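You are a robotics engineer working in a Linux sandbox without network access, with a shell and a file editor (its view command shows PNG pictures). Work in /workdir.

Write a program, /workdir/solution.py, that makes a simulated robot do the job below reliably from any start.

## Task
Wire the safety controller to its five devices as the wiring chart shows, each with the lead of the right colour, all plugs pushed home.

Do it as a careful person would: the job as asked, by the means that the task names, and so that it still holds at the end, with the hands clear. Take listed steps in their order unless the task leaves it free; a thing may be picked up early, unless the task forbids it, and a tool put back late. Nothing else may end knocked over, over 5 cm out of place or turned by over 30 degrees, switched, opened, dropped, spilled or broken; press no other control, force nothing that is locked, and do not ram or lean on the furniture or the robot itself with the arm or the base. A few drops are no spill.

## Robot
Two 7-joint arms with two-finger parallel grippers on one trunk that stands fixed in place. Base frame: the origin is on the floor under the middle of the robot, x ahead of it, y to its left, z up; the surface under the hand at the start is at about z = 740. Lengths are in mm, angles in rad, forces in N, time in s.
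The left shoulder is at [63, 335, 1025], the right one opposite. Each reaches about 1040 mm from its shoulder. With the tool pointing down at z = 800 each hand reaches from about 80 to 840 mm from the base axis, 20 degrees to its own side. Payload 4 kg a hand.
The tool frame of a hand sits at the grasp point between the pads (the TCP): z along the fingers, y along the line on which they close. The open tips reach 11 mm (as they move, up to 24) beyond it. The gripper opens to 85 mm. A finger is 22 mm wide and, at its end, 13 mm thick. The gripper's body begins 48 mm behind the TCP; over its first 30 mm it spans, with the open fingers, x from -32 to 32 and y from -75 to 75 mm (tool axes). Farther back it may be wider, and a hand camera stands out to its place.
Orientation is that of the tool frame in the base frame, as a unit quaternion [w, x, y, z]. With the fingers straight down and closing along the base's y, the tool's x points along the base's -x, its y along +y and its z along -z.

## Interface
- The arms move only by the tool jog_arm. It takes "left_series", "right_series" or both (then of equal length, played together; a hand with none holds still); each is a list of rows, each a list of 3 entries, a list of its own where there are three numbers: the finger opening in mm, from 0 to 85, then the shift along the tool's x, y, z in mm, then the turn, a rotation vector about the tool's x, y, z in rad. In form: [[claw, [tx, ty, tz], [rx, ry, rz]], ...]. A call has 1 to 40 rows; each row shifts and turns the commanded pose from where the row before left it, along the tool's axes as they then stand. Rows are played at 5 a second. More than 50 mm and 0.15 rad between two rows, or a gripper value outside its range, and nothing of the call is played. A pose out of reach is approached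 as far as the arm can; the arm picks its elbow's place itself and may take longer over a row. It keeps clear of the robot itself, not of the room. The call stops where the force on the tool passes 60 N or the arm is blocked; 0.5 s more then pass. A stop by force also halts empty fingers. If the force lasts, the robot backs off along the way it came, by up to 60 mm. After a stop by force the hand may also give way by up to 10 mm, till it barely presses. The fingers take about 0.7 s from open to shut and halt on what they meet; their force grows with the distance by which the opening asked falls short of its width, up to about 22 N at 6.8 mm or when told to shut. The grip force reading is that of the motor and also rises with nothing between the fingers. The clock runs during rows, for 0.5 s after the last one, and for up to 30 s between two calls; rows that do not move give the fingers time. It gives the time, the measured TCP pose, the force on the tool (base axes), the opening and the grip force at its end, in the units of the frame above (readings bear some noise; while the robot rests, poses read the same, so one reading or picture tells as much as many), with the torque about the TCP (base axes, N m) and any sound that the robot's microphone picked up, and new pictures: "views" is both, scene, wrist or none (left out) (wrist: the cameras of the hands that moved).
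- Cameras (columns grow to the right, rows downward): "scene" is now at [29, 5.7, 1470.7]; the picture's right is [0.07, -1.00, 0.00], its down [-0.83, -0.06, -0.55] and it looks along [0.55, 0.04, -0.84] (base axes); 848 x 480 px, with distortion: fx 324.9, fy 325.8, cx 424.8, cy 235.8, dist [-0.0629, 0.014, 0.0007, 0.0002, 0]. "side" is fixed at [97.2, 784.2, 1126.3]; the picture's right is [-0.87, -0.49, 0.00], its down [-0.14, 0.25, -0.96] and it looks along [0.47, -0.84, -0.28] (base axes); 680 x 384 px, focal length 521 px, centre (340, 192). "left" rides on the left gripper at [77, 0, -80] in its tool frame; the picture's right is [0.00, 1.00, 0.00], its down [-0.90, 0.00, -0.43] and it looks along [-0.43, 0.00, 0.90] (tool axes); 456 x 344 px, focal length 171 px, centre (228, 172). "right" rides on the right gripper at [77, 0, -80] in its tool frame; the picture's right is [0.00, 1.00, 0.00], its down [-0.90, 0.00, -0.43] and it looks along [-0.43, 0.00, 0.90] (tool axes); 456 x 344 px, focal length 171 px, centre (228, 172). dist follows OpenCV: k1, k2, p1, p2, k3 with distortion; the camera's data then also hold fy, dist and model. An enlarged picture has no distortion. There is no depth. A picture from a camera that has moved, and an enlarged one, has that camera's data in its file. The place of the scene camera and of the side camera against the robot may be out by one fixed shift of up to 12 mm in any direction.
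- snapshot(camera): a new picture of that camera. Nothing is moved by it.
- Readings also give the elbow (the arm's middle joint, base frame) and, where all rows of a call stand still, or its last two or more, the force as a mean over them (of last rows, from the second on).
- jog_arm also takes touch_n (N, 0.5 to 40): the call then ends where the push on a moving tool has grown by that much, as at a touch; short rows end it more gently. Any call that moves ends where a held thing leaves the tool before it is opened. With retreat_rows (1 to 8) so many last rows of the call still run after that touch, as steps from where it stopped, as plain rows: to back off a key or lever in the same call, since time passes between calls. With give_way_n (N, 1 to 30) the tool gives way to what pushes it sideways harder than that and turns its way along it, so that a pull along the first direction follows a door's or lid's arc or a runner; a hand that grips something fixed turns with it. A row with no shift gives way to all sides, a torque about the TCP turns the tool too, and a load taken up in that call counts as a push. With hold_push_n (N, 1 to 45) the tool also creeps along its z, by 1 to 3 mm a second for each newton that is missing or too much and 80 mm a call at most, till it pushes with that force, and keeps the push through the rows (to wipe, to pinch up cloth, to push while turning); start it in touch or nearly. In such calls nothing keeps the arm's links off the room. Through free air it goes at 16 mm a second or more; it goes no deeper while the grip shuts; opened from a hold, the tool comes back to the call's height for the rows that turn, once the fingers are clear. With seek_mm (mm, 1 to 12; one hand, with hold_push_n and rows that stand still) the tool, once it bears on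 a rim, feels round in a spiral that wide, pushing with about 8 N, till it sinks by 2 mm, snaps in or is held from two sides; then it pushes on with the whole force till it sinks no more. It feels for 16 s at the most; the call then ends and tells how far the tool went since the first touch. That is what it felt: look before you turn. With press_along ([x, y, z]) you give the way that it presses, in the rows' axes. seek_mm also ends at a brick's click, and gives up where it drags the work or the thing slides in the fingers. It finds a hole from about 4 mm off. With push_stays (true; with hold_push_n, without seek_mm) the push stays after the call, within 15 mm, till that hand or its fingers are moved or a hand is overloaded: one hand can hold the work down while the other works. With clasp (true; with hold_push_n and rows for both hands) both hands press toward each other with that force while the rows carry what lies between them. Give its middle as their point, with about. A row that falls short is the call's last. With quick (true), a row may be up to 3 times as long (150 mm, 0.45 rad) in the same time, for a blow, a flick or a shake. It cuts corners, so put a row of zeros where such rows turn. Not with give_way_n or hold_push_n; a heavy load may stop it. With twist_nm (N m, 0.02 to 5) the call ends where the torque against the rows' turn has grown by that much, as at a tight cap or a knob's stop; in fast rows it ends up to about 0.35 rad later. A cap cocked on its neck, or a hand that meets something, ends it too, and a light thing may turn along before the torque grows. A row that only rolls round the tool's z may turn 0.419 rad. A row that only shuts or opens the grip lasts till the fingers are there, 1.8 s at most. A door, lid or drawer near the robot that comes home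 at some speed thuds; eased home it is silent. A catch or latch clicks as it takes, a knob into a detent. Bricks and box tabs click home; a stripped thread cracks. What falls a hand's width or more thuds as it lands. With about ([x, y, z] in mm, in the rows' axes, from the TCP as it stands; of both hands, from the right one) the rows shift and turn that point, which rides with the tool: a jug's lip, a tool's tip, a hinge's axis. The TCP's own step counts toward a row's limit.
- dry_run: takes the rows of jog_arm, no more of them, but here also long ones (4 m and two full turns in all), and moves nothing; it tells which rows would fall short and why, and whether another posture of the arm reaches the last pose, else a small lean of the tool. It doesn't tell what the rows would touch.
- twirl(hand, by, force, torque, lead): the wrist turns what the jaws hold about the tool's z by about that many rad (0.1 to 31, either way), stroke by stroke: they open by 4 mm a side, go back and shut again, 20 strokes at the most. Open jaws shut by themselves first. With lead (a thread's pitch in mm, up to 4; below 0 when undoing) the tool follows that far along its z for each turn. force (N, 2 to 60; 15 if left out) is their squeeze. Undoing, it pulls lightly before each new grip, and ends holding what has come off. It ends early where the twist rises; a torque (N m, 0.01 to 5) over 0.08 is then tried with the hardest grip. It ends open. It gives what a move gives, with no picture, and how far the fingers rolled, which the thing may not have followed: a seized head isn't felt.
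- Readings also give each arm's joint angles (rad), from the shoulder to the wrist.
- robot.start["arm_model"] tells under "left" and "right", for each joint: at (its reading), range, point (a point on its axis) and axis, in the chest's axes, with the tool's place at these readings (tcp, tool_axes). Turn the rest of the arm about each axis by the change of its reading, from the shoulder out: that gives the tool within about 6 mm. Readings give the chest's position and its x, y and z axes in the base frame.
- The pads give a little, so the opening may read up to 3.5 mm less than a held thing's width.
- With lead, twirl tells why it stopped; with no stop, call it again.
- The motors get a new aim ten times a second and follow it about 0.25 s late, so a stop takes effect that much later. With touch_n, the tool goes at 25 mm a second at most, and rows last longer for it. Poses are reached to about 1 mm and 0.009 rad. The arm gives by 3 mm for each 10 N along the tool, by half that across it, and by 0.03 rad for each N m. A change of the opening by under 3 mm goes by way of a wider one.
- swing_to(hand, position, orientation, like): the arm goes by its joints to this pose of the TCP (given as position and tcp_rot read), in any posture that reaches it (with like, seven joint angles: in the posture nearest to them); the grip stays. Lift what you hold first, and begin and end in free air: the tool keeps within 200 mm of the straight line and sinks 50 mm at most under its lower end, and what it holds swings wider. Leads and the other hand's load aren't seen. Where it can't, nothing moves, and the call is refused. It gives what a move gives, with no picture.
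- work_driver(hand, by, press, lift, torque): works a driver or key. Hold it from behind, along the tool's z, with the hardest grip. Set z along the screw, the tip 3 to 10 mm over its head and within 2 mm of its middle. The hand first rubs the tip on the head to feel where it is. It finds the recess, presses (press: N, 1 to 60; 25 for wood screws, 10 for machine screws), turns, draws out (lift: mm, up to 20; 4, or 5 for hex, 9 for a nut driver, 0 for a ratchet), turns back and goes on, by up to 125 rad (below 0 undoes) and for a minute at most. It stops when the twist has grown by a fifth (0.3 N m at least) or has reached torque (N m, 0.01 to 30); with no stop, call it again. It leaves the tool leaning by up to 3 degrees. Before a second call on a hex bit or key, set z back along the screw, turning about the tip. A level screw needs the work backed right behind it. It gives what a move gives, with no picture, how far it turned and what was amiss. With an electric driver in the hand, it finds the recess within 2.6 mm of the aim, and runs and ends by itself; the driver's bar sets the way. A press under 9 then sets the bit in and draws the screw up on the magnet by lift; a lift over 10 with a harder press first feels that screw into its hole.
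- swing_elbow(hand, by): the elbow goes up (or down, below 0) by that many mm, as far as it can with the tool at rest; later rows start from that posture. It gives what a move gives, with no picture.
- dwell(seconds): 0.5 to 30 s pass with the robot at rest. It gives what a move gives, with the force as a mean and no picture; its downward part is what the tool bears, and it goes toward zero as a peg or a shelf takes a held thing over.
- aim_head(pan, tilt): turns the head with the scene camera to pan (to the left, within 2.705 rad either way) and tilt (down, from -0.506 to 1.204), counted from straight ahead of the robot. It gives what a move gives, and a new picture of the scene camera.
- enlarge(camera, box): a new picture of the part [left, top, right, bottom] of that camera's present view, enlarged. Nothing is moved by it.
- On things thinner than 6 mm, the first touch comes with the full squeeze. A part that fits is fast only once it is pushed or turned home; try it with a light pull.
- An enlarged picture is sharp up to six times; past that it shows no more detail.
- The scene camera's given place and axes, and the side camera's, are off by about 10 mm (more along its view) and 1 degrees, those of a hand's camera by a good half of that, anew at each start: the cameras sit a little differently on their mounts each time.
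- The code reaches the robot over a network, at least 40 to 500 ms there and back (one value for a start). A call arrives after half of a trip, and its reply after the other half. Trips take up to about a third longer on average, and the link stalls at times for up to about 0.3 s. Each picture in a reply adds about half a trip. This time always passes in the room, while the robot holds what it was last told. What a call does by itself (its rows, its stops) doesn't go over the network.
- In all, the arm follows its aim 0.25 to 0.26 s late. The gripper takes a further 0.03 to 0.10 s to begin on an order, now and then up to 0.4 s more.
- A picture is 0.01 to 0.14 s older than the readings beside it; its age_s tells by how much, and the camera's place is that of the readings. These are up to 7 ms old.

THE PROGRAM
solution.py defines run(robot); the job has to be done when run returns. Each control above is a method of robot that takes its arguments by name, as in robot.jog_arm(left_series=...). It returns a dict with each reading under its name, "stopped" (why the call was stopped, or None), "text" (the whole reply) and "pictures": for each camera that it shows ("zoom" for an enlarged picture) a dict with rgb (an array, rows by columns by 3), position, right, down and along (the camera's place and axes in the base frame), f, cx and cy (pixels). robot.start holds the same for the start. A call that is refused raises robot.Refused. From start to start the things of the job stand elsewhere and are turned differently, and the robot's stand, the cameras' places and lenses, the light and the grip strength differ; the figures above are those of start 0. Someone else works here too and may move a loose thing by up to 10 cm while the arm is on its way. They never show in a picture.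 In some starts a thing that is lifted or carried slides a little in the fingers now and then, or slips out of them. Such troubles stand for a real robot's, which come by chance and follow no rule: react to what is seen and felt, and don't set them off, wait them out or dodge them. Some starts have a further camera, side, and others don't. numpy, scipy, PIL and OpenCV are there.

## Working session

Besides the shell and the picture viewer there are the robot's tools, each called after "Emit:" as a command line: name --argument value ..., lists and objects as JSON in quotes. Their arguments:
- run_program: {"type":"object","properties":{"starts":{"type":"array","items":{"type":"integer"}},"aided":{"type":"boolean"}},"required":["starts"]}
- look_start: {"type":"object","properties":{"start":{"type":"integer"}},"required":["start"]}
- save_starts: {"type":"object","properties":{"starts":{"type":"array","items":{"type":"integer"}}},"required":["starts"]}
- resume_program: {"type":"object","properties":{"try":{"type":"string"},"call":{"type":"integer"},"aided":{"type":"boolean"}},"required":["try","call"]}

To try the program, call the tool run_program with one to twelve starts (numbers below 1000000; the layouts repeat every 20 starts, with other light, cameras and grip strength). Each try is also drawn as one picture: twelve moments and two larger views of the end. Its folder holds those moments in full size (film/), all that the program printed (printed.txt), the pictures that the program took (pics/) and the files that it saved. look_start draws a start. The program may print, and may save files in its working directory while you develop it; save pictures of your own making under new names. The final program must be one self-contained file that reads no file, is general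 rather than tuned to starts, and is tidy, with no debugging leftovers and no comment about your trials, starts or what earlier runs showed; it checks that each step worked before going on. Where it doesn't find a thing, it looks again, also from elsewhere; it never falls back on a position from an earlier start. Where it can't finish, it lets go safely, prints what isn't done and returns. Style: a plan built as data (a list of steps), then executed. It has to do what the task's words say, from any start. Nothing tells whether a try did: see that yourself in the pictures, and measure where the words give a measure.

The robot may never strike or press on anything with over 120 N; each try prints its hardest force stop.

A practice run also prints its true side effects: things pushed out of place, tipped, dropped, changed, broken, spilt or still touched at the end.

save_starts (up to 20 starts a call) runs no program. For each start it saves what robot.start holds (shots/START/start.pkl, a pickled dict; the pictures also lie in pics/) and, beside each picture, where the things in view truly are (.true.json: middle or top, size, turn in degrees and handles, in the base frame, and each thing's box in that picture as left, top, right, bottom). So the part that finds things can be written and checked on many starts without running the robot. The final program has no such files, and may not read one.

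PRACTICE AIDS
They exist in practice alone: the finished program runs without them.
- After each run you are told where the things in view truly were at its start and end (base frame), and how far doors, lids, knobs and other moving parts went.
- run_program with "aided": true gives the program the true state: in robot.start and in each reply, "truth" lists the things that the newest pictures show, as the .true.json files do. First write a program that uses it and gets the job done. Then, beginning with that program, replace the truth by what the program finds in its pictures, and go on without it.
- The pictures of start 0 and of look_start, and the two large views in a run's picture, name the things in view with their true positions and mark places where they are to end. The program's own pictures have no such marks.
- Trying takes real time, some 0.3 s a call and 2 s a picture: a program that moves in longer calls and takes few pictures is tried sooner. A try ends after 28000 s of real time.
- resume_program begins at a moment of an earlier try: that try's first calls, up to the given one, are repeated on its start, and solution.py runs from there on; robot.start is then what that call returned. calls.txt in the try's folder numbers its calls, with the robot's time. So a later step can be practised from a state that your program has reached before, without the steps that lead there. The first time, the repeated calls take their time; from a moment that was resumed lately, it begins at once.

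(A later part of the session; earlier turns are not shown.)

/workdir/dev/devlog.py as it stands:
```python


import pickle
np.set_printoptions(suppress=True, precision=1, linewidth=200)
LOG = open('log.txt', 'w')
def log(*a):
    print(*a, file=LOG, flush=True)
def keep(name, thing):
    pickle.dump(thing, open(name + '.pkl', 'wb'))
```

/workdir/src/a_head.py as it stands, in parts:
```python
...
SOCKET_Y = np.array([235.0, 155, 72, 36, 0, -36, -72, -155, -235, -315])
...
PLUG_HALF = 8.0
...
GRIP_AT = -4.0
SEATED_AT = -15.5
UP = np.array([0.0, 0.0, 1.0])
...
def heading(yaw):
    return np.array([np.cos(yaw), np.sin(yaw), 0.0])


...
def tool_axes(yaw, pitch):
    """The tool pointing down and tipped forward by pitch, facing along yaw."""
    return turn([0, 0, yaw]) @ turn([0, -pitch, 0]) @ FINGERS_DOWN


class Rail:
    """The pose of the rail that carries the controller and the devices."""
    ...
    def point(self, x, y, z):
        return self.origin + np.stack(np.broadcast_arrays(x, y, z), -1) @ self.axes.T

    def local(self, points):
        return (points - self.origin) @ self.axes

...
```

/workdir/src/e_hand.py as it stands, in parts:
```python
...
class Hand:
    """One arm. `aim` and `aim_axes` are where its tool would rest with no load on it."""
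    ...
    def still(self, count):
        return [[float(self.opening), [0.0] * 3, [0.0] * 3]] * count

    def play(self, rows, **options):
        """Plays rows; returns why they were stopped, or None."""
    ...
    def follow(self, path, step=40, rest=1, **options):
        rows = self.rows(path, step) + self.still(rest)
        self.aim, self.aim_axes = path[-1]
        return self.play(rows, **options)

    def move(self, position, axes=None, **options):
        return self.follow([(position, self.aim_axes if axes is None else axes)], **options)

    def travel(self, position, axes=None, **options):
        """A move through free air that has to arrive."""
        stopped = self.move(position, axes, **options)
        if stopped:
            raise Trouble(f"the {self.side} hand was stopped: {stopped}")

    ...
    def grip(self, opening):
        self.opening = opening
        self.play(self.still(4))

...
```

Emit:
run_program --starts '[9]'

```text
start 9: the program ran to its end; ended at 85 s after 59 calls; force stops 0; side effects: none; picture: runs/007_start9/film.png
truly, at the start (base frame, mm): red lead middle [367.0, 216.0, 743.0]; red plug middle [490.0, 260.0, 748.0], turned -84.0 degrees; red plug middle [496.0, 200.0, 748.0], turned -84.0 degrees; yellow lead middle [414.0, -43.0, 743.0]; yellow plug middle [518.0, 33.0, 748.0], turned -67.0 degrees; yellow plug middle [541.0, -22.0, 748.0], turned -67.0 degrees; green lead middle [371.0, -299.0, 743.0]; green plug middle [486.0, -238.0, 748.0], turned -76.0 degrees; green plug middle [501.0, -296.0, 748.0], turned -76.0 degrees; blue lead middle [383.0, 133.0, 743.0]; blue plug middle [512.0, 150.0, 748.0], turned -96.0 degrees; blue plug middle [506.0, 91.0, 748.0], turned -96.0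 degrees; white lead middle [317.0, -141.0, 743.0]; white plug middle [439.0, -95.0, 748.0], turned -83.0 degrees; white plug middle [446.0, -154.0, 748.0], turned -83.0 degrees; wiring chart middle [755.0, -24.0, 913.0], turned -91.0 degrees
truly, at the end (base frame, mm): red lead middle [367.0, 216.0, 743.0]; red plug middle [490.0, 260.0, 748.0], turned -84.0 degrees; red plug middle [496.0, 200.0, 748.0], turned -84.0 degrees; yellow lead middle [414.0, -43.0, 743.0]; yellow plug middle [518.0, 33.0, 748.0], turned -67.0 degrees; yellow plug middle [541.0, -22.0, 748.0], turned -67.0 degrees; green lead middle [371.0, -299.0, 743.0]; green plug middle [486.0, -238.0, 748.0], turned -76.0 degrees; green plug middle [501.0, -296.0, 748.0], turned -76.0 degrees; blue lead middle [383.0, 133.0, 743.0]; blue plug middle [512.0, 150.0, 748.0], turned -96.0 degrees; blue plug middle [506.0, 91.0, 748.0], turned -96.0 degrees; white lead middle [317.0, -141.0, 743.0]; white plug middle [439.0, -95.0, 748.0], turned -83.0 degrees; white plug middle [446.0, -154.0, 748.0], turned -83.0 degrees; wiring chart middle [755.0, -24.0, 913.0], turned -91.0 degrees
```

```bash
cd /workdir; for d in $(ls -d runs/* | tail -1); do echo $d; grep -v "^left\|^right" $d/log.txt | cut -c1-200| sed 's/\] \[.*//'; done
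```

```text
runs/007_start9
arrive 10.1 err [ 1.   3.2 -1.2] rot [ 2.6  2.8 -1.5
 still 11.4 err [ 1.2  3.  -1.2] rot [ 2.6  2.8 -1.5
 still 12.5 err [ 1.2  3.  -1.2] rot [ 2.6  2.8 -1.5
 still 13.6 err [ 1.2  3.  -1.2] rot [ 2.6  2.8 -1.5
 still 14.8 err [ 1.2  3.  -1.2] rot [ 2.6  2.8 -1.5
 [0, 0, -20] 16.3 err [ 1.2  1.  -0.1] rot [ 2.6  2.8 -1.5
 [0, 1, 0] 17.5 err [0.3 1.  0.3] rot [ 2.6  2.8 -1.5
 [0, 1, 0] 18.7 err [ 0.3 -0.1  0.2] rot [ 2.6  2.8 -1.5
 [0, -1, 0] 19.9 err [0.3 0.9 0.3] rot [ 2.6  2.8 -1.5
 [0, -1, 0] 21.3 err [0.3 0.9 0.3] rot [ 2.6  2.8 -1.5
 [0, 0, 1] 22.4 err [-0.4  0.7  0.3] rot [ 2.7  0.8 -1.5
 [0, 0, 1] 23.8 err [-0.7  1.1  0.3] rot [ 2.6  2.8 -1.5
 [0, 0, -1] 25.0 err [-0.5  0.7 -0.1] rot [ 2.6  2.8 -1.5
 [0, 0, -1] 26.1 err [-0.5 -0.3 -0.3] rot [ 2.6  2.8 -1.5
 [4, 0, 0] 27.3 err [0.2 0.6 0. ] rot [2.9 2.7 0.5
 [4, 0, 0] 28.5 err [-0.4  1.4 -0.8] rot [ 2.6  2.8 -1.5
 [4, 0, 0] 29.7 err [-0.5  1.1 -0.4] rot [ 2.7  0.8 -1.5
 touchmove 32.2 err [-1.   0.1  0.3] rot [ 2.7  0.8 -1.5
 still 33.4 err [-0.9  0.2  0.2] rot [ 2.6  2.8 -1.5
arrive 35.2 err [-1.  -3.  -0.9] rot [6.2 0.9 1.1
 still 36.3 err [-1.4 -3.  -0.7] rot [ 4.3 -1.   1.4
 still 37.5 err [-1.4 -3.  -0.7] rot [ 4.3 -1.   1.4
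 still 38.8 err [-1.4 -3.  -0.7] rot [ 4.3 -1.   1.4
 still 40.0 err [-1.4 -3.  -0.7] rot [ 4.3 -1.   1.4
 [0, 0, -20] 41.4 err [-2.1 -1.6 -0.8] rot [ 4.3 -1.   1.4
 [0, 1, 0] 42.6 err [-1.1 -1.9 -0.9] rot [ 4.3 -1.   1.4
 [0, 1, 0] 43.7 err [-1.9 -1.5 -0.9] rot [ 4.3 -1.   1.4
 [0, -1, 0] 44.9 err [-1.7 -0.3  0.5] rot [ 4.3 -1.   1.4
 [0, -1, 0] 46.1 err [-1.8 -0.3  0.3] rot [ 4.3 -1.   1.4
 [0, 0, 1] 47.2 err [-1.5 -0.5  0.7] rot [ 4.3 -1.   1.4
 [0, 0, 1] 48.4 err [-1.5  0.6  0.4] rot [ 4.3 -1.   1.4
 [0, 0, -1] 49.6 err [-0.5  1.5  0.5] rot [ 4.3 -1.   1.4
 [0, 0, -1] 50.9 err [-0.7  1.4  0.2] rot [ 4.3 -1.   1.4
 [4, 0, 0] 52.0 err [-0.2  1.3 -0.1] rot [ 2.3 -1.   1.7
 [4, 0, 0] 53.1 err [ 0.   0.9 -0.5] rot [ 4.3 -1.   1.4
 [4, 0, 0] 54.2 err [ 0.2  1.7 -0.4] rot [ 4.3 -1.   1.4
 touchmove 56.8 err [-0.3  1.4  0. ] rot [ 4.3 -1.   1.4
 still 57.9 err [-0.2  1.4 -0.2] rot [ 4.3 -1.   1.4
arrive 61.0 err [-2.2  1.2 -1.6] rot [ 0.9 -2.9 -3.3
 still 63.0 err [-2.1  0.2 -1.8] rot [ 0.9 -2.9 -3.3
 still 64.1 err [-2.1  0.3 -1.7] rot [ 0.9 -2.9 -3.3
 still 65.2 err [-2.1  0.3 -1.7] rot [ 0.9 -2.9 -3.3
 still 66.4 err [-2.1  0.3 -1.7] rot [ 0.9 -2.9 -3.3
 [0, 0, -20] 67.7 err [-1.6 -0.1 -1.2] rot [ 1.  -0.8 -5.8
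 [0, 1, 0] 68.9 err [-1.5 -1.3 -0.9] rot [ 0.9 -2.9 -3.3
 [0, 1, 0] 70.1 err [-0.3 -1.1 -1. ] rot [ 0.9 -2.9 -3.3
 [0, -1, 0] 71.2 err [-0.6  0.   0.2] rot [ 0.9 -2.9 -3.3
 [0, -1, 0] 72.6 err [-0.7 -0.1  0. ] rot [ 0.9 -2.9 -3.3
 [0, 0, 1] 73.8 err [-0.6  0.  -0.9] rot [ 0.9 -2.9 -3.3
 [0, 0, 1] 75.0 err [-0.2  0.1  0.4] rot [ 0.9 -2.9 -3.3
 [0, 0, -1] 76.2 err [-1.1  0.3  0.4] rot [ 0.1 -4.9 -5.2
 [0, 0, -1] 77.3 err [-1.1  0.3  0.2] rot [ 0.9 -2.9 -3.3
 [4, 0, 0] 78.5 err [-0.5  0.9  0.4] rot [ 0.9 -2.9 -3.3
 [4, 0, 0] 79.7 err [-1.1  0.5  0.3] rot [ 0.9 -2.9 -3.3
 [4, 0, 0] 80.8 err [-1.1  0.3 -0.6] rot [ 0.9 -2.9 -3.3
 touchmove 83.5 err [-0.7  0.2 -0.4] rot [ 0.9 -2.9 -3.3
 still 84.7 err [-0.5  0.2 -0.2] rot [ 0.9 -2.9 -3.3
```

```bash
cd /workdir; cat > dev/x.py <<'EOF'
def grasp_pose(point, yaw, pitch, gap=1.5):
    axes = tool_axes(yaw, pitch)
    reach = 24.0 - (PLUG_HALF - gap - 11 * np.sin(pitch)) / np.cos(pitch)
    return point - reach * axes[:, 2], axes, reach
def run(robot):
    rail = Rail([592.5, 30, 790, 0])
    h = Hand(robot, 'left'); h.opening = 28
    c = np.array([496., 200, 748]); yaw = np.radians(6); pitch = .25
    p, R, _ = grasp_pose(c + GRIP_AT * heading(yaw), yaw, pitch)
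    h.travel(p + 30 * UP, R); h.move(p, step=10); h.grip(0)
    off = h.axes.T @ (c + GRIP_AT * heading(yaw) - h.position); off[1] = 0
    Rs = tool_axes(0, pitch); X = rail.axes[:, 0]
    S = rail.point(SEATED_AT + GRIP_AT, SOCKET_Y[1], 0) - Rs @ off
    h.follow([(p + 50 * UP, R), (S - 18 * X, Rs)], step=20)
    def tr(tag):
        t = [(rail.local(np.array(t['centre'])) , t['yaw'], t['tilt']) for t in robot.snapshot(camera='left')['truth'] if t['name'] == 'red plug' and t['centre'][2] > 760]
        log('#', tag, 'at', h.position - S, 'F', h.force, t, [l for l in h.reply['text'].split('\n') if not l.startswith(('left', 'right', 'chest', 'head', 'clock'))], h.reply['clock'])
    for dy, dz in ((0, 0), (2.5, 0), (0, -3), (-2.5, 2.5)):
        h.travel(S - 16 * X + [0, dy, dz], Rs, step=5); log('# start', dy, dz, h.position - S, h.reply['clock'])
        h.play(h.still(2), hold_push_n=16, seek_mm=4, press_along=(Rs.T @ X).tolist()); tr('seek')
        h.aim, h.aim_axes = h.position, h.aim_axes
        for i in range(7 if dy == dz == 0 else 1):
            st = h.move(h.aim - (3 if dy == dz == 0 else 25) * X, step=3, rest=2, touch_n=25)
            log('#  pull', h.position - S, h.force, st, h.width, [l for l in h.reply['text'].split('\n') if l.startswith('heard')])
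        tr('pulled')
EOF
cat src/a_head.py dev/devlog.py src/b_rail.py src/e_hand.py dev/x.py > solution.py
```

```text
(no output)
```

Emit:
run_program --starts '[9]' --aided true

```text
start 9: the program ran to its end; ended at 64 s after 30 calls; force stops 0; side effects: red lead b is still touched; picture: runs/008_start9/film.png
truly, at the start (base frame, mm): red lead middle [367.0, 216.0, 743.0]; red plug middle [490.0, 260.0, 748.0], turned -84.0 degrees; red plug middle [496.0, 200.0, 748.0], turned -84.0 degrees; yellow lead middle [414.0, -43.0, 743.0]; yellow plug middle [518.0, 33.0, 748.0], turned -67.0 degrees; yellow plug middle [541.0, -22.0, 748.0], turned -67.0 degrees; green lead middle [371.0, -299.0, 743.0]; green plug middle [486.0, -238.0, 748.0], turned -76.0 degrees; green plug middle [501.0, -296.0, 748.0], turned -76.0 degrees; blue lead middle [383.0, 133.0, 743.0]; blue plug middle [512.0, 150.0, 748.0], turned -96.0 degrees; blue plug middle [506.0, 91.0, 748.0], turned -96.0 degrees; white lead middle [317.0, -141.0, 743.0]; white plug middle [439.0, -95.0, 748.0], turned -83.0 degrees; white plug middle [446.0, -154.0, 748.0], turned -83.0 degrees; wiring chart middle [755.0, -24.0, 913.0], turned -91.0 degrees
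truly, at the end (base frame, mm): red lead middle [420.0, 172.0, 756.0]; red plug middle [501.0, 272.0, 748.0], turned -59.0 degrees; red plug middle [553.0, 184.0, 791.0], turned -90.0 degrees; yellow lead middle [414.0, -43.0, 743.0]; yellow plug middle [518.0, 33.0, 748.0], turned -67.0 degrees; yellow plug middle [541.0, -22.0, 748.0], turned -67.0 degrees; green lead middle [371.0, -299.0, 743.0]; green plug middle [486.0, -238.0, 748.0], turned -76.0 degrees; green plug middle [501.0, -296.0, 748.0], turned -76.0 degrees; blue lead middle [383.0, 133.0, 743.0]; blue plug middle [512.0, 150.0, 748.0], turned -96.0 degrees; blue plug middle [506.0, 91.0, 748.0], turned -96.0 degrees; white lead middle [317.0, -141.0, 743.0]; white plug middle [439.0, -95.0, 748.0], turned -83.0 degrees; white plug middle [446.0, -154.0, 748.0], turned -83.0 degrees; wiring chart middle [755.0, -24.0, 913.0], turned -91.0 degrees
```

```bash
cd /workdir; for d in $(ls -d runs/* | tail -1); do echo $d; grep -v "^left\|^right" $d/log.txt | cut -c1-420; done
```

```text
runs/008_start9
# start 0 0 [-15.8   0.6  -0.5] 10.6
# seek at [0.1 0.1 0.9] F [-6.9 -0.1  1.5] [(array([-15.5, 155. ,   1. ]), -90.0, 88)] ['the left tool went since the first touch: [8.5, 0.0, 1.0]', 'heard: snap', 'stopped in row 2 (left hand): it sank and bears again, or is held from two sides; the commanded pose is now the measured one'] 14.8
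#  pull [-0.   0.2  0.8] [ 4.6 -0.9 -2.2] None 15.9 []
#  pull [-0.2  0.2  0.8] [ 8.5 -1.4 -5.1] None 15.9 []
#  pull [-3.6  0.2  0.9] [ 8.8 -1.1 -4.7] None 15.9 []
#  pull [-11.6   0.4   0.9] [ 0.   0.1 -0.2] None 15.9 ['heard: pop']
#  pull [-14.1   0.4   2.1] [ 0.1  0.4 -0.5] None 15.9 []
#  pull [-17.5   0.9   1.6] [-0.1  0.1  0. ] None 15.9 []
#  pull [-21.    0.1   1.3] [-0.1  0.2 -0.3] None 15.9 []
# pulled at [-21.    0.1   1.3] F [-0.1  0.2 -0.3] [(array([-37.5, 155. ,   1. ]), -90.0, 88)] [] 26.5
# start 2.5 0 [-15.5   2.6   0.6] 28.6
# seek at [ 0.3 -0.4  1.4] F [-7.7  0.7  0.5] [(array([-15.5, 155. ,   1. ]), -89.0, 87)] ['the left tool went since the first touch: [12.6, -3.5, 0.7]', 'heard: snap', 'stopped in row 2 (left hand): it sank and bears again, or is held from two sides; the commanded pose is now the measured one'] 36.2
#  pull [-24.3  -1.1   0.9] [-0.1 -0.1 -0.3] None 15.9 ['heard: pop']
# pulled at [-24.3  -1.1   0.9] F [-0.1 -0.1 -0.3] [(array([-40.5, 154. ,   1. ]), -89.0, 87)] ['heard: pop'] 40.0
# start 0 -3 [-15.5  -1.9  -4.2] 42.2
# seek at [ 0.5 -1.2  1.6] F [-7.6  0.8  0.7] [(array([-15.5, 155. ,   1. ]), -89.0, 87)] ['the left tool went since the first touch: [12.6, 1.0, 5.8]', 'heard: snap', 'stopped in row 2 (left hand): it sank and bears again, or is held from two sides; the commanded pose is now the measured one'] 49.5
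#  pull [-23.3  -0.6   2. ] [-0.1 -0.2 -0.3] None 15.9 ['heard: pop']
# pulled at [-23.3  -0.6   2. ] F [-0.1 -0.2 -0.3] [(array([-39.5, 155. ,   1. ]), -89.0, 87)] ['heard: pop'] 53.5
# start -2.5 2.5 [-15.4  -1.6   2.4] 55.9
# seek at [ 0.4 -0.3  1.4] F [-6.7  0.6  1.1] [(array([-15.5, 155. ,   1. ]), -89.0, 87)] ['the left tool went since the first touch: [12.4, 1.4, -0.5]', 'heard: snap', 'stopped in row 2 (left hand): it sank and bears again, or is held from two sides; the commanded pose is now the measured one'] 59.6
#  pull [-23.5  -1.1   1.8] [-0.1 -0.  -0.3] None 15.9 ['heard: pop']
# pulled at [-23.5  -1.1   1.8] F [-0.1 -0.  -0.3] [(array([-39.5, 154. ,   1. ]), -90.0, 87)] ['heard: pop'] 63.4
```

```bash
cd /workdir && ls && cat src/a_head.py && cat src/b_rail.py
```

```text
dev
pics
runs
shots
solution.py
src
start0
v
"""Wire the safety controller to its five devices as the wiring chart shows.

Lengths are in mm, angles in rad, forces in N. The rail frame has its origin in
the mouth of the middle port, x into the sockets, y to the left and z up.
"""
from collections import namedtuple
from itertools import permutations, product

import cv2
import numpy as np
from scipy.ndimage import map_coordinates
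from scipy.optimize import least_squares, linear_sum_assignment, minimize
from scipy.spatial import cKDTree
from scipy.spatial.transform import Rotation

# The rail: where its ten sockets sit along it, from the left.
SOCKET_Y = np.array([235.0, 155, 72, 36, 0, -36, -72, -155, -235, -315])
PORTS = (2, 3, 4, 5, 6)
DEVICES = (0, 1, 7, 8, 9)
DARK_FACES = (0, 9)
TABLE_Z = 740.0
SOCKET_HEIGHT = 49.5

# A plug, along its axis from its middle.
PLUG_HALF = 8.0
NOSE_TIP = 28.0
BODY = (-19.0, 11.0)
GRIP_AT = -4.0
SEATED_AT = -15.5

UP = np.array([0.0, 0.0, 1.0])
FINGERS_DOWN = np.diag([-1.0, 1.0, -1.0])
SIDES = {"left": 1, "right": -1}


class Trouble(Exception):
    """A step did not work out."""


def turn(vector):
    return Rotation.from_rotvec(vector).as_matrix()


def turn_between(a, b):
    return Rotation.from_matrix(a.T @ b).as_rotvec()


def heading(yaw):
    return np.array([np.cos(yaw), np.sin(yaw), 0.0])


def wrapped(angle):
    return (angle + np.pi) % (2 * np.pi) - np.pi


def tool_axes(yaw, pitch):
    """The tool pointing down and tipped forward by pitch, facing along yaw."""
    return turn([0, 0, yaw]) @ turn([0, -pitch, 0]) @ FINGERS_DOWN


class Rail:
    """The pose of the rail that carries the controller and the devices."""

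    def __init__(self, pose):
        self.pose = np.array(pose, float)
        self.origin, self.yaw = self.pose[:3], self.pose[3]
        self.axes = turn([0, 0, self.yaw])
        self.table = self.origin[2] - SOCKET_HEIGHT

    def point(self, x, y, z):
        return self.origin + np.stack(np.broadcast_arrays(x, y, z), -1) @ self.axes.T

    def local(self, points):
        return (points - self.origin) @ self.axes

    def socket(self, k):
        return self.point(0.0, SOCKET_Y[k], 0.0)

    def corners(self, xs, ys, zs):
        return self.point(*np.array(list(product(xs, ys, zs)), float).T)


class View:
    """A picture, and its camera as shifted and turned on its mount by `error`."""

    def __init__(self, picture, error=np.zeros(6)):
        axes = np.column_stack([picture[k] for k in ("right", "down", "along")])
        self.picture, self.rgb = picture, picture["rgb"]
        self.position = np.asarray(picture["position"]) + axes @ error[:3]
        self.axes = axes @ turn(error[3:])
        self.f = np.array([picture["f"], picture.get("fy", picture["f"])])
        self.centre = np.array([picture["cx"], picture["cy"]])
        self.k1, self.k2 = picture.get("dist", (0.0, 0.0))[:2]
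        self.size = np.array(self.rgb.shape[1::-1])

    def _bulge(self, xy):
        r2 = np.minimum((xy ** 2).sum(-1, keepdims=True), 4.0)
        return 1 + self.k1 * r2 + self.k2 * r2 ** 2

    def project(self, points):
        d = (points - self.position) @ self.axes
        xy = d[..., :2] / np.maximum(d[..., 2:], 1.0)
        return xy * self._bulge(xy) * self.f + self.centre

    def hit(self, pixel, z):
        """Where the ray through a pixel meets the level z."""
        xy = seen = (np.asarray(pixel) - self.centre) / self.f
        for _ in range(5):
            xy = seen / self._bulge(xy)
        ray = self.axes @ np.append(xy, 1.0)
        return self.position + ray * (z - self.position[2]) / ray[2]

    def shows(self, points, margin=0):
        uv = self.project(points)
        return ((uv > margin) & (uv < self.size - margin)).all(-1)

    def sample(self, grid):
        """The colours at a two-dimensional grid of points."""
        uv = (self.project(grid) - 0.5).astype(np.float32)
        return cv2.remap(self.rgb, uv[..., 0], uv[..., 1], cv2.INTER_LINEAR, borderMode=cv2.BORDER_REPLICATE)


# ---------------------------------------------------------------- the rail and the cameras

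FACE_SCALE = 3
CAMERAS = ("scene", "left", "right")
MOUNT_SPREAD = np.array([[10, 10, 15, 0.02, 0.02, 0.02]] + [[6, 6, 12, 0.01, 0.01, 0.01]] * 2)


def round_pattern(radius, bright):
    steps = np.arange(-radius * FACE_SCALE, radius * FACE_SCALE + 1) / FACE_SCALE
    pattern = bright(np.hypot(*np.meshgrid(steps, steps))).astype(np.float32)
    return cv2.GaussianBlur(pattern, (0, 0), 0.6 * FACE_SCALE, borderType=cv2.BORDER_REPLICATE)


HOLE = round_pattern(7, lambda r: r > 4.7)
RING = round_pattern(12, lambda r: (r > 7.2) & (r < 9.7))


def face_picture(view, rail, y, z, half_width, half_height, scale=FACE_SCALE):
    """A grey picture of the devices' front around (y, z), as seen square on."""
    ys = y - np.arange(-half_width * scale, half_width * scale + 1) / scale
    zs = z - np.arange(-half_height * scale, half_height * scale + 1) / scale
    return view.sample(rail.point(0.0, *np.meshgrid(ys, zs)))[..., :2].mean(-1).astype(np.float32)


def pattern_match(view, rail, pattern, y, z, half_width, half_height):
    radius = len(pattern) // 2 // FACE_SCALE
    picture = face_picture(view, rail, y, z, half_width + radius, half_height + radius)
    return cv2.matchTemplate(picture, pattern, cv2.TM_CCOEFF_NORMED)


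def summit(score):
    """The best score, and its (y, z) from the middle of the map."""
    i, j = np.add(np.unravel_index(score[1:-1, 1:-1].argmax(), np.subtract(score.shape, 2)), 1)
    fine = [np.clip((a - c) / min(2 * (a - 2 * b + c), -1e-6), -0.5, 0.5)
            for a, b, c in (score[i, j - 1:j + 2], score[i - 1:i + 2, j])]
    return score[i, j], ((np.array(score.shape[::-1]) - 1) / 2 - [j, i] - fine) / FACE_SCALE


def controller_guess(view):
    """A rough rail pose from the largest yellow patch, or None."""
    hue, saturation, value = cv2.split(cv2.cvtColor(view.rgb, cv2.COLOR_RGB2HSV))
    mask = ((hue > 14) & (hue < 38) & (saturation > 110) & (value > 35)).astype(np.uint8)
    mask = cv2.morphologyEx(mask, cv2.MORPH_CLOSE, np.ones((3, 3)))
    mask = cv2.morphologyEx(mask, cv2.MORPH_OPEN, np.ones((7, 7)))
    count, labels, stats, middles = cv2.connectedComponentsWithStats(mask)
    if count < 2:
        return None
    best = 1 + stats[1:, cv2.CC_STAT_AREA].argmax()
    level = TABLE_Z + 75
    outline = np.array([view.hit(p, level)[:2] for p in cv2.convexHull(cv2.findNonZero(
        (labels == best).astype(np.uint8)))[:, 0]], np.float32)
    box = cv2.boxPoints(cv2.minAreaRect(outline))
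    side = max(box[1] - box[0], box[2] - box[1], key=np.linalg.norm)
    if not 150 < np.linalg.norm(side) < 270:
        return None
    yaw = np.arctan(-side[0] / side[1])
    middle = view.hit(middles[best], level) - 22 * heading(yaw)
    return Rail([middle[0], middle[1], TABLE_Z + SOCKET_HEIGHT, yaw])


def port_row_shift(view, rail, reach=60):
    """How far (y, z) the row of five ports is seen from where it was expected."""
    score = np.clip(pattern_match(view, rail, HOLE, 0, 0, 72 + reach, reach), 0, 1) ** 3
    score = cv2.GaussianBlur(cv2.dilate(score, np.ones((11, 11))), (0, 0), 3)
    width = 2 * reach * FACE_SCALE + 1
    starts = ((72 - SOCKET_Y[list(PORTS)]) * FACE_SCALE).astype(int)
    return summit(sum(score[:, s:s + width] for s in starts))[1]


def sockets_seen(view, rail, reach, shift=(0.0, 0.0)):
    """{socket: pixel} for the empty sockets found within reach of their expected place."""
    found = {}
    for k, y in enumerate(SOCKET_Y):
        if view.shows(rail.point(0.0, y + shift[0], shift[1]), 12):
            pattern, least = (RING, 0.72) if k in DARK_FACES else (HOLE, 0.82)
            score, offset = summit(pattern_match(view, rail, pattern, y + shift[0], shift[1], reach, reach))
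            if score > least:
                found[k] = view.project(rail.point(0.0, y + shift[0] + offset[0], shift[1] + offset[1]))
    return found


class Survey:
    """Fits the rail's pose and the cameras' mounting errors to the sockets seen in many pictures."""

    def __init__(self, rail):
        self.rail = rail
        self.errors = np.zeros((len(CAMERAS), 6))
        self.shots = []
        self.misfit = 0.0

    def view(self, camera, picture):
        return View(picture, self.errors[CAMERAS.index(camera)])

    def sightings(self, camera):
        return [len(found) for name, _, found in self.shots if name == camera]

    def add(self, camera, picture):
        view = self.view(camera, picture)
        shift = (0.0, 0.0) if self.sightings(camera) else port_row_shift(view, self.rail)
        found = sockets_seen(view, self.rail, 9, shift)
        if len(found) >= (2 if self.sightings(camera) else 4):
            self.shots.append((camera, picture, found))
            self._fit()

    def polish(self):
        self.shots = [(camera, picture, sockets_seen(self.view(camera, picture), self.rail, 3))
                      for camera, picture, _ in self.shots]
        self.shots = [shot for shot in self.shots if shot[2]]
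        self._fit()

    def _misses(self, x):
        rail, errors = Rail(x[:4]), x[4:].reshape(-1, 6)
        misses = []
        for camera, picture, found in self.shots:
            view = View(picture, errors[CAMERAS.index(camera)])
            points = rail.point(0.0, SOCKET_Y[list(found)], 0.0)
            mm = np.linalg.norm(points - view.position, axis=1, keepdims=True) / view.f
            misses.append(((view.project(points) - list(found.values())) * mm).ravel()
                          / (0.6 if camera == "scene" else 0.3))
        return np.concatenate(misses)

    def _fit(self):
        def cost(x):
            height = (x[2] - TABLE_Z - SOCKET_HEIGHT) / 5
            return np.concatenate([self._misses(x), x[4:] / MOUNT_SPREAD.ravel(), [height]])

        scale = np.concatenate([[1, 1, 1, 0.005], MOUNT_SPREAD.ravel() / 5])
        x = least_squares(cost, np.concatenate([self.rail.pose, self.errors.ravel()]), loss="soft_l1",
                          x_scale=scale, ftol=1e-5, max_nfev=40).x
        self.rail, self.errors = Rail(x[:4]), x[4:].reshape(-1, 6)
        self.misfit = np.median(np.abs(self._misses(x)))
```

```bash
cd /workdir && cat src/e_hand.py && cat dev/devlog.py && cat dev/aided.py && cat dev/mont.py dev/util.py && cat dev/x.py
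```

```text
# ---------------------------------------------------------------- the hands

ELBOW_OUT = [-0.9, 0.6, -1.5, 1.7, 0.6, 1.45, 2.3]
PARK = np.array([330.0, 460.0, 1080.0])
OPEN = 85.0


class Hand:
    """One arm. `aim` and `aim_axes` are where its tool would rest with no load on it."""

    def __init__(self, robot, side):
        self.robot, self.side = robot, side
        self.reply = robot.start
        self.aim, self.aim_axes = self.position, self.axes
        self.opening = min(self.width, OPEN)
        self.home = PARK * [1, SIDES[side], 1], tool_axes(0.2 * SIDES[side], 0.0)
        self.parked = False

    def reading(self, name):
        return self.reply[f"{self.side}_{name}"]

    @property
    def position(self):
        return np.array(self.reading("position"), float)

    @property
    def axes(self):
        return Rotation.from_quat(np.roll(self.reading("tcp_rot"), -1)).as_matrix()

    @property
    def width(self):
        return self.reading("width")

    @property
    def force(self):
        return np.array(self.reply.get(f"{self.side}_mean force", self.reading("ft_force")), float)

    def rows(self, path, step):
        """Rows that lead from the present aim through the poses of the path."""
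        rows, position, axes = [], self.aim, self.aim_axes
        for goal, goal_axes in path:
            shift, spin = goal - position, turn_between(axes, goal_axes)
            count = int(max(1, np.ceil(np.linalg.norm(shift) / step), np.ceil(np.linalg.norm(spin) / min(0.12, step / 150))))
            for i in range(count):
                now = axes @ turn(spin * i / count)
                rows.append([float(self.opening), (now.T @ shift / count).tolist(), (spin / count).tolist()])
            position, axes = goal, goal_axes
        return rows

    def still(self, count):
        return [[float(self.opening), [0.0] * 3, [0.0] * 3]] * count

    def play(self, rows, **options):
        """Plays rows; returns why they were stopped, or None."""
        self.parked = False
        for first in range(0, len(rows), 40):
            self.reply = self.robot.jog_arm(**{f"{self.side}_series": rows[first:first + 40]}, **options)
            log(self.side, 't', self.reply['clock'], 'p', self.position, 'F', self.force, 'w', self.width, self.reply['stopped'], [l for l in self.reply['text'].split('\n') if l.startswith('heard')], options.get('touch_n', ''))  # DEV
            if self.reply["stopped"]:
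                self.aim, self.aim_axes = self.position, self.axes
                return self.reply["stopped"]
        return None

    def follow(self, path, step=40, rest=1, **options):
        rows = self.rows(path, step) + self.still(rest)
        self.aim, self.aim_axes = path[-1]
        return self.play(rows, **options)

    def move(self, position, axes=None, **options):
        return self.follow([(position, self.aim_axes if axes is None else axes)], **options)

    def travel(self, position, axes=None, **options):
        """A move through free air that has to arrive."""
        stopped = self.move(position, axes, **options)
        if stopped:
            raise Trouble(f"the {self.side} hand was stopped: {stopped}")

    def settle(self, point=np.zeros(3), within=0.4):
        """In free air: trims the tool until a point fixed to it (tool axes) lies where it is meant to."""
        goal, goal_axes = self.aim, self.aim_axes
        for _ in range(3):
            miss = goal + goal_axes @ point - self.position - self.axes @ point
            if np.linalg.norm(miss) < within:
                return
            if np.linalg.norm(turn_between(self.axes, goal_axes)) > 0.015:
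                self.aim, self.aim_axes = self.position, self.axes
            else:
                self.aim = goal - miss
            self.travel(goal, goal_axes, step=10)

    def grip(self, opening):
        self.opening = opening
        self.play(self.still(4))

    def park(self):
        if not self.parked:
            self.travel(*self.home)
            self.parked = True

    def take_posture(self):
        """Parks the hand with the elbow out, which leaves the wrist room to turn both ways."""
        position, axes = self.home
        self.travel(position)
        orientation = np.roll(Rotation.from_matrix(axes).as_quat(), 1)
        self.reply = self.robot.swing_to(hand=self.side, position=position.tolist(),
                                         orientation=orientation.tolist(), like=ELBOW_OUT)
        self.aim, self.aim_axes = position, axes
        self.parked = True


import pickle
np.set_printoptions(suppress=True, precision=1, linewidth=200)
LOG = open('log.txt', 'w')
def log(*a):
    print(*a, file=LOG, flush=True)
def keep(name, thing):
    pickle.dump(thing, open(name + '.pkl', 'wb'))


def enlarged(robot, camera, view, points):
    uv = view.project(points)
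    box = np.concatenate([np.clip(uv.min(0), 0, view.size - 20), np.clip(uv.max(0), 20, view.size)])
    return robot.enlarge(camera=camera, box=[int(v) for v in box.round()])

def grasp_pose(point, yaw, pitch):
    axes = tool_axes(yaw, pitch)
    reach = 24.0 - (PLUG_HALF - 1.5 - 11 * np.sin(pitch)) / np.cos(pitch)
    return point - reach * axes[:, 2], axes, reach

def run(robot):
    hands = {s: Hand(robot, s) for s in SIDES}
    for h in hands.values(): h.take_posture()
    full = robot.aim_head(pan=0.0, tilt=0.9)['pictures']['scene']
    rail = controller_guess(View(full)); survey = Survey(rail)
    pic = enlarged(robot, 'scene', View(full), rail.corners([0, 50], [-380, 300], [-50, 90]))['pictures']['zoom']
    survey.add('scene', pic)
    for s, sg in SIDES.items():
        h = hands[s]; y0 = 50 if sg > 0 else -110
        for (dx, dy, dz, yaw, pit) in [(-140, 40 * sg, 130, 0, 0.55), (-90, y0 + 20 * sg, 75, -0.6 * sg, 0.45), (-90, y0 - 50 * sg, 75, 0.5 * sg, 0.45), (-110, y0, 40, 0, 0.8), (-60, y0 + 40 * sg, 60, 0, 0.2)]:
            h.travel(survey.rail.point(dx, dy, dz), tool_axes(yaw, pit), rest=2, views='wrist')
            survey.add(s, h.reply['pictures'][s])
        h.park()
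    survey.polish(); rail = survey.rail
    log('rail', rail.pose * [1, 1, 1, 57.3], survey.errors * [1, 1, 1, 57.3, 57.3, 57.3], survey.misfit, [''.join(map(str, f)) for _, _, f in survey.shots])
    fv = survey.view('scene', full)
    chart = enlarged(robot, 'scene', fv, np.array([rail.point(x, y, z) for y in (-270, 190) for x, z in ((70, 20), (250, 310))]))['pictures']['zoom']
    keep('survey', dict(full=full, chart=chart, shots=survey.shots, errors=survey.errors, pose=rail.pose))
    n = 0
    def overview():
        nonlocal n
        for h in hands.values(): h.park()
        r = [enlarged(robot, 'scene', fv, rail.corners([-340, 10], ys, [-50])) for ys in ([-60, 400], [-460, 0])]
        truth = {(t['name'], tuple(t['centre'])): t for x in r for t in x['truth'] if 'plug' in t['name']}
        keep(f'over{n:02d}', dict(pics=[x['pictures']['zoom'] for x in r], truth=list(truth.values()))); n += 1
        return list(truth.values())
    for colour, sockets in (('white', (6, 9)), ('red', (1, 2)), ('blue', (5, 7)), ('green', (4, 8)), ('yellow', (0, 3))):
        todo = list(sockets)
        for end in range(2):
            plugs = sorted([t for t in overview() if t['name'].startswith(colour) and rail.local(np.array(t['centre']))[2] < -12], key=lambda t: -t['centre'][1])
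            if not plugs: break
            if len(todo) == 2 and len(plugs) == 2:
                i = 0 if np.mean([rail.socket(k)[1] for k in todo]) > np.mean([t['centre'][1] for t in plugs]) else 1
            else: i = 0
            t, k = plugs[i], todo.pop(i)
            c = np.array(t['centre']); yaw = wrapped(np.radians(t['yaw'] + 90))
            log('==', colour, k, rail.local(c), t['yaw'] + 90, t['tilt'])
            h = hands['left' if c[1] + rail.socket(k)[1] > 0 else 'right']
            try:
                pitch = 0.3
                p, R, reach = grasp_pose(c + GRIP_AT * heading(yaw), yaw, pitch)
                h.opening = 30
                h.travel(p + 80 * UP, R, views='wrist')
                z = robot.enlarge(camera=h.side, box=[114, 70, 342, 242])
                keep(f'near{n:02d}', dict(side=h.side, pics=[h.reply['pictures'][h.side], z['pictures']['zoom']], truth=z['truth'], target=t))
                h.travel(p + 25 * UP, step=20); h.settle(within=1)
                h.move(p, step=6, touch_n=6)
                h.grip(0)
                z0 = robot.enlarge(camera=h.side, box=[183, 185, 273, 255])
                S, Rs, _ = grasp_pose(rail.point(SEATED_AT + GRIP_AT, SOCKET_Y[k], 0), rail.yaw, pitch)
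                back = -20 * rail.axes[:, 0]
                high = S[2] + 24
                off = h.axes.T @ (c + GRIP_AT * heading(yaw) - h.position); off[1] = 0
                S = rail.point(SEATED_AT + GRIP_AT, SOCKET_Y[k], 0) - Rs @ off
                p0 = h.aim
                st = h.follow([(np.append(p0[:2], high), R), (np.append((S + 2.5 * back)[:2], high), Rs), (np.append((S + back)[:2], high), Rs), (S + back, Rs)], step=12, touch_n=8)
                if st: raise Trouble(st)
                nose = off + Rs.T @ rail.axes[:, 0] * 32
                h.settle(nose)
                z1 = robot.enlarge(camera=h.side, box=[183, 185, 273, 255])
                keep(f'held{n:02d}', dict(side=h.side, pics=[z0['pictures']['zoom'], z1['pictures']['zoom']], truth=[z0['truth'], z1['truth']], target=t, k=k))
                h.move(S - 0.7 * back, step=2, touch_n=18)
                log('  depth', rail.local(h.position) - rail.local(S), 'snap' in h.reply['text'], h.reply['stopped'] is not None)
                h.play(h.still(3))
                h.grip(22)
                z1 = robot.enlarge(camera=h.side, box=[153, 170, 303, 283])
                log('  truth', [(rail.local(np.array(t['centre'])), t['yaw'], t['tilt']) for t in z1['truth'] if t['name'] == colour + ' plug'])
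                h.travel(h.aim - 60 * h.aim_axes[:, 2], step=12)
            except Trouble as e:
                log('  trouble', e); print(colour, k, e)
                h.grip(30); h.move(h.aim + 80 * UP)
    overview()
import sys, cv2, numpy as np
def mont(files, out, cols=3, scale=1.0, rot=False):
    ims=[]
    for f in files:
        a=cv2.imread(f) if isinstance(f,str) else f
        if rot and a.shape[1]==456: a=a[::-1,::-1].copy()
        if scale!=1: a=cv2.resize(a,None,fx=scale,fy=scale,interpolation=cv2.INTER_AREA if scale<1 else cv2.INTER_CUBIC)
        if isinstance(f,str): cv2.putText(a,f.split('/')[-1][:-4],(3,14),0,0.45,(0,255,255),1)
        ims.append(a)
    h=max(a.shape[0] for a in ims); w=max(a.shape[1] for a in ims)
    rows=(len(ims)+cols-1)//cols
    M=np.zeros((rows*h,cols*w,3),np.uint8)
    for i,a in enumerate(ims): M[i//cols*h:i//cols*h+a.shape[0], i%cols*w:i%cols*w+a.shape[1]]=a
    cv2.imwrite(out,M)
if __name__=='__main__':
    mont(sys.argv[4:],sys.argv[1],int(sys.argv[2]),float(sys.argv[3]),True)
import json, cv2, numpy as np
def load(f):
    c=json.load(open(f[:-4]+'.json')); c={k:(np.array(v,float) if isinstance(v,list) else v) for k,v in c.items()}
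    c['rgb']=cv2.imread(f)[:,:,::-1].copy(); return c
def ray(c,u,v):
    d=c['along']+c['right']*(u-c['cx'])/c['f']+c['down']*(v-c['cy'])/c.get('fy',c['f']); return d/np.linalg.norm(d)
def tri(obs):
    A=np.zeros((3,3)); b=np.zeros(3)
    for c,u,v in obs:
        d=ray(c,u,v); M=np.eye(3)-np.outer(d,d); A+=M; b+=M@c['position']
    return np.linalg.solve(A,b)
def onplane(c,u,v,ax,val):
    d=ray(c,u,v); return c['position']+d*(val-c['position'][ax])/d[ax]
def grasp_pose(point, yaw, pitch, gap=1.5):
    axes = tool_axes(yaw, pitch)
    reach = 24.0 - (PLUG_HALF - gap - 11 * np.sin(pitch)) / np.cos(pitch)
    return point - reach * axes[:, 2], axes, reach
def run(robot):
    rail = Rail([592.5, 30, 790, 0])
    h = Hand(robot, 'left'); h.opening = 28
    c = np.array([496., 200, 748]); yaw = np.radians(6); pitch = .25
    p, R, _ = grasp_pose(c + GRIP_AT * heading(yaw), yaw, pitch)
    h.travel(p + 30 * UP, R); h.move(p, step=10); h.grip(0)
    off = h.axes.T @ (c + GRIP_AT * heading(yaw) - h.position); off[1] = 0
    Rs = tool_axes(0, pitch); X = rail.axes[:, 0]
    S = rail.point(SEATED_AT + GRIP_AT, SOCKET_Y[1], 0) - Rs @ off
    h.follow([(p + 50 * UP, R), (S - 18 * X, Rs)], step=20)
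    def tr(tag):
        t = [(rail.local(np.array(t['centre'])) , t['yaw'], t['tilt']) for t in robot.snapshot(camera='left')['truth'] if t['name'] == 'red plug' and t['centre'][2] > 760]
        log('#', tag, 'at', h.position - S, 'F', h.force, t, [l for l in h.reply['text'].split('\n') if not l.startswith(('left', 'right', 'chest', 'head', 'clock'))], h.reply['clock'])
    for dy, dz in ((0, 0), (2.5, 0), (0, -3), (-2.5, 2.5)):
        h.travel(S - 16 * X + [0, dy, dz], Rs, step=5); log('# start', dy, dz, h.position - S, h.reply['clock'])
        h.play(h.still(2), hold_push_n=16, seek_mm=4, press_along=(Rs.T @ X).tolist()); tr('seek')
        h.aim, h.aim_axes = h.position, h.aim_axes
        for i in range(7 if dy == dz == 0 else 1):
            st = h.move(h.aim - (3 if dy == dz == 0 else 25) * X, step=3, rest=2, touch_n=25)
            log('#  pull', h.position - S, h.force, st, h.width, [l for l in h.reply['text'].split('\n') if l.startswith('heard')])
        tr('pulled')
```

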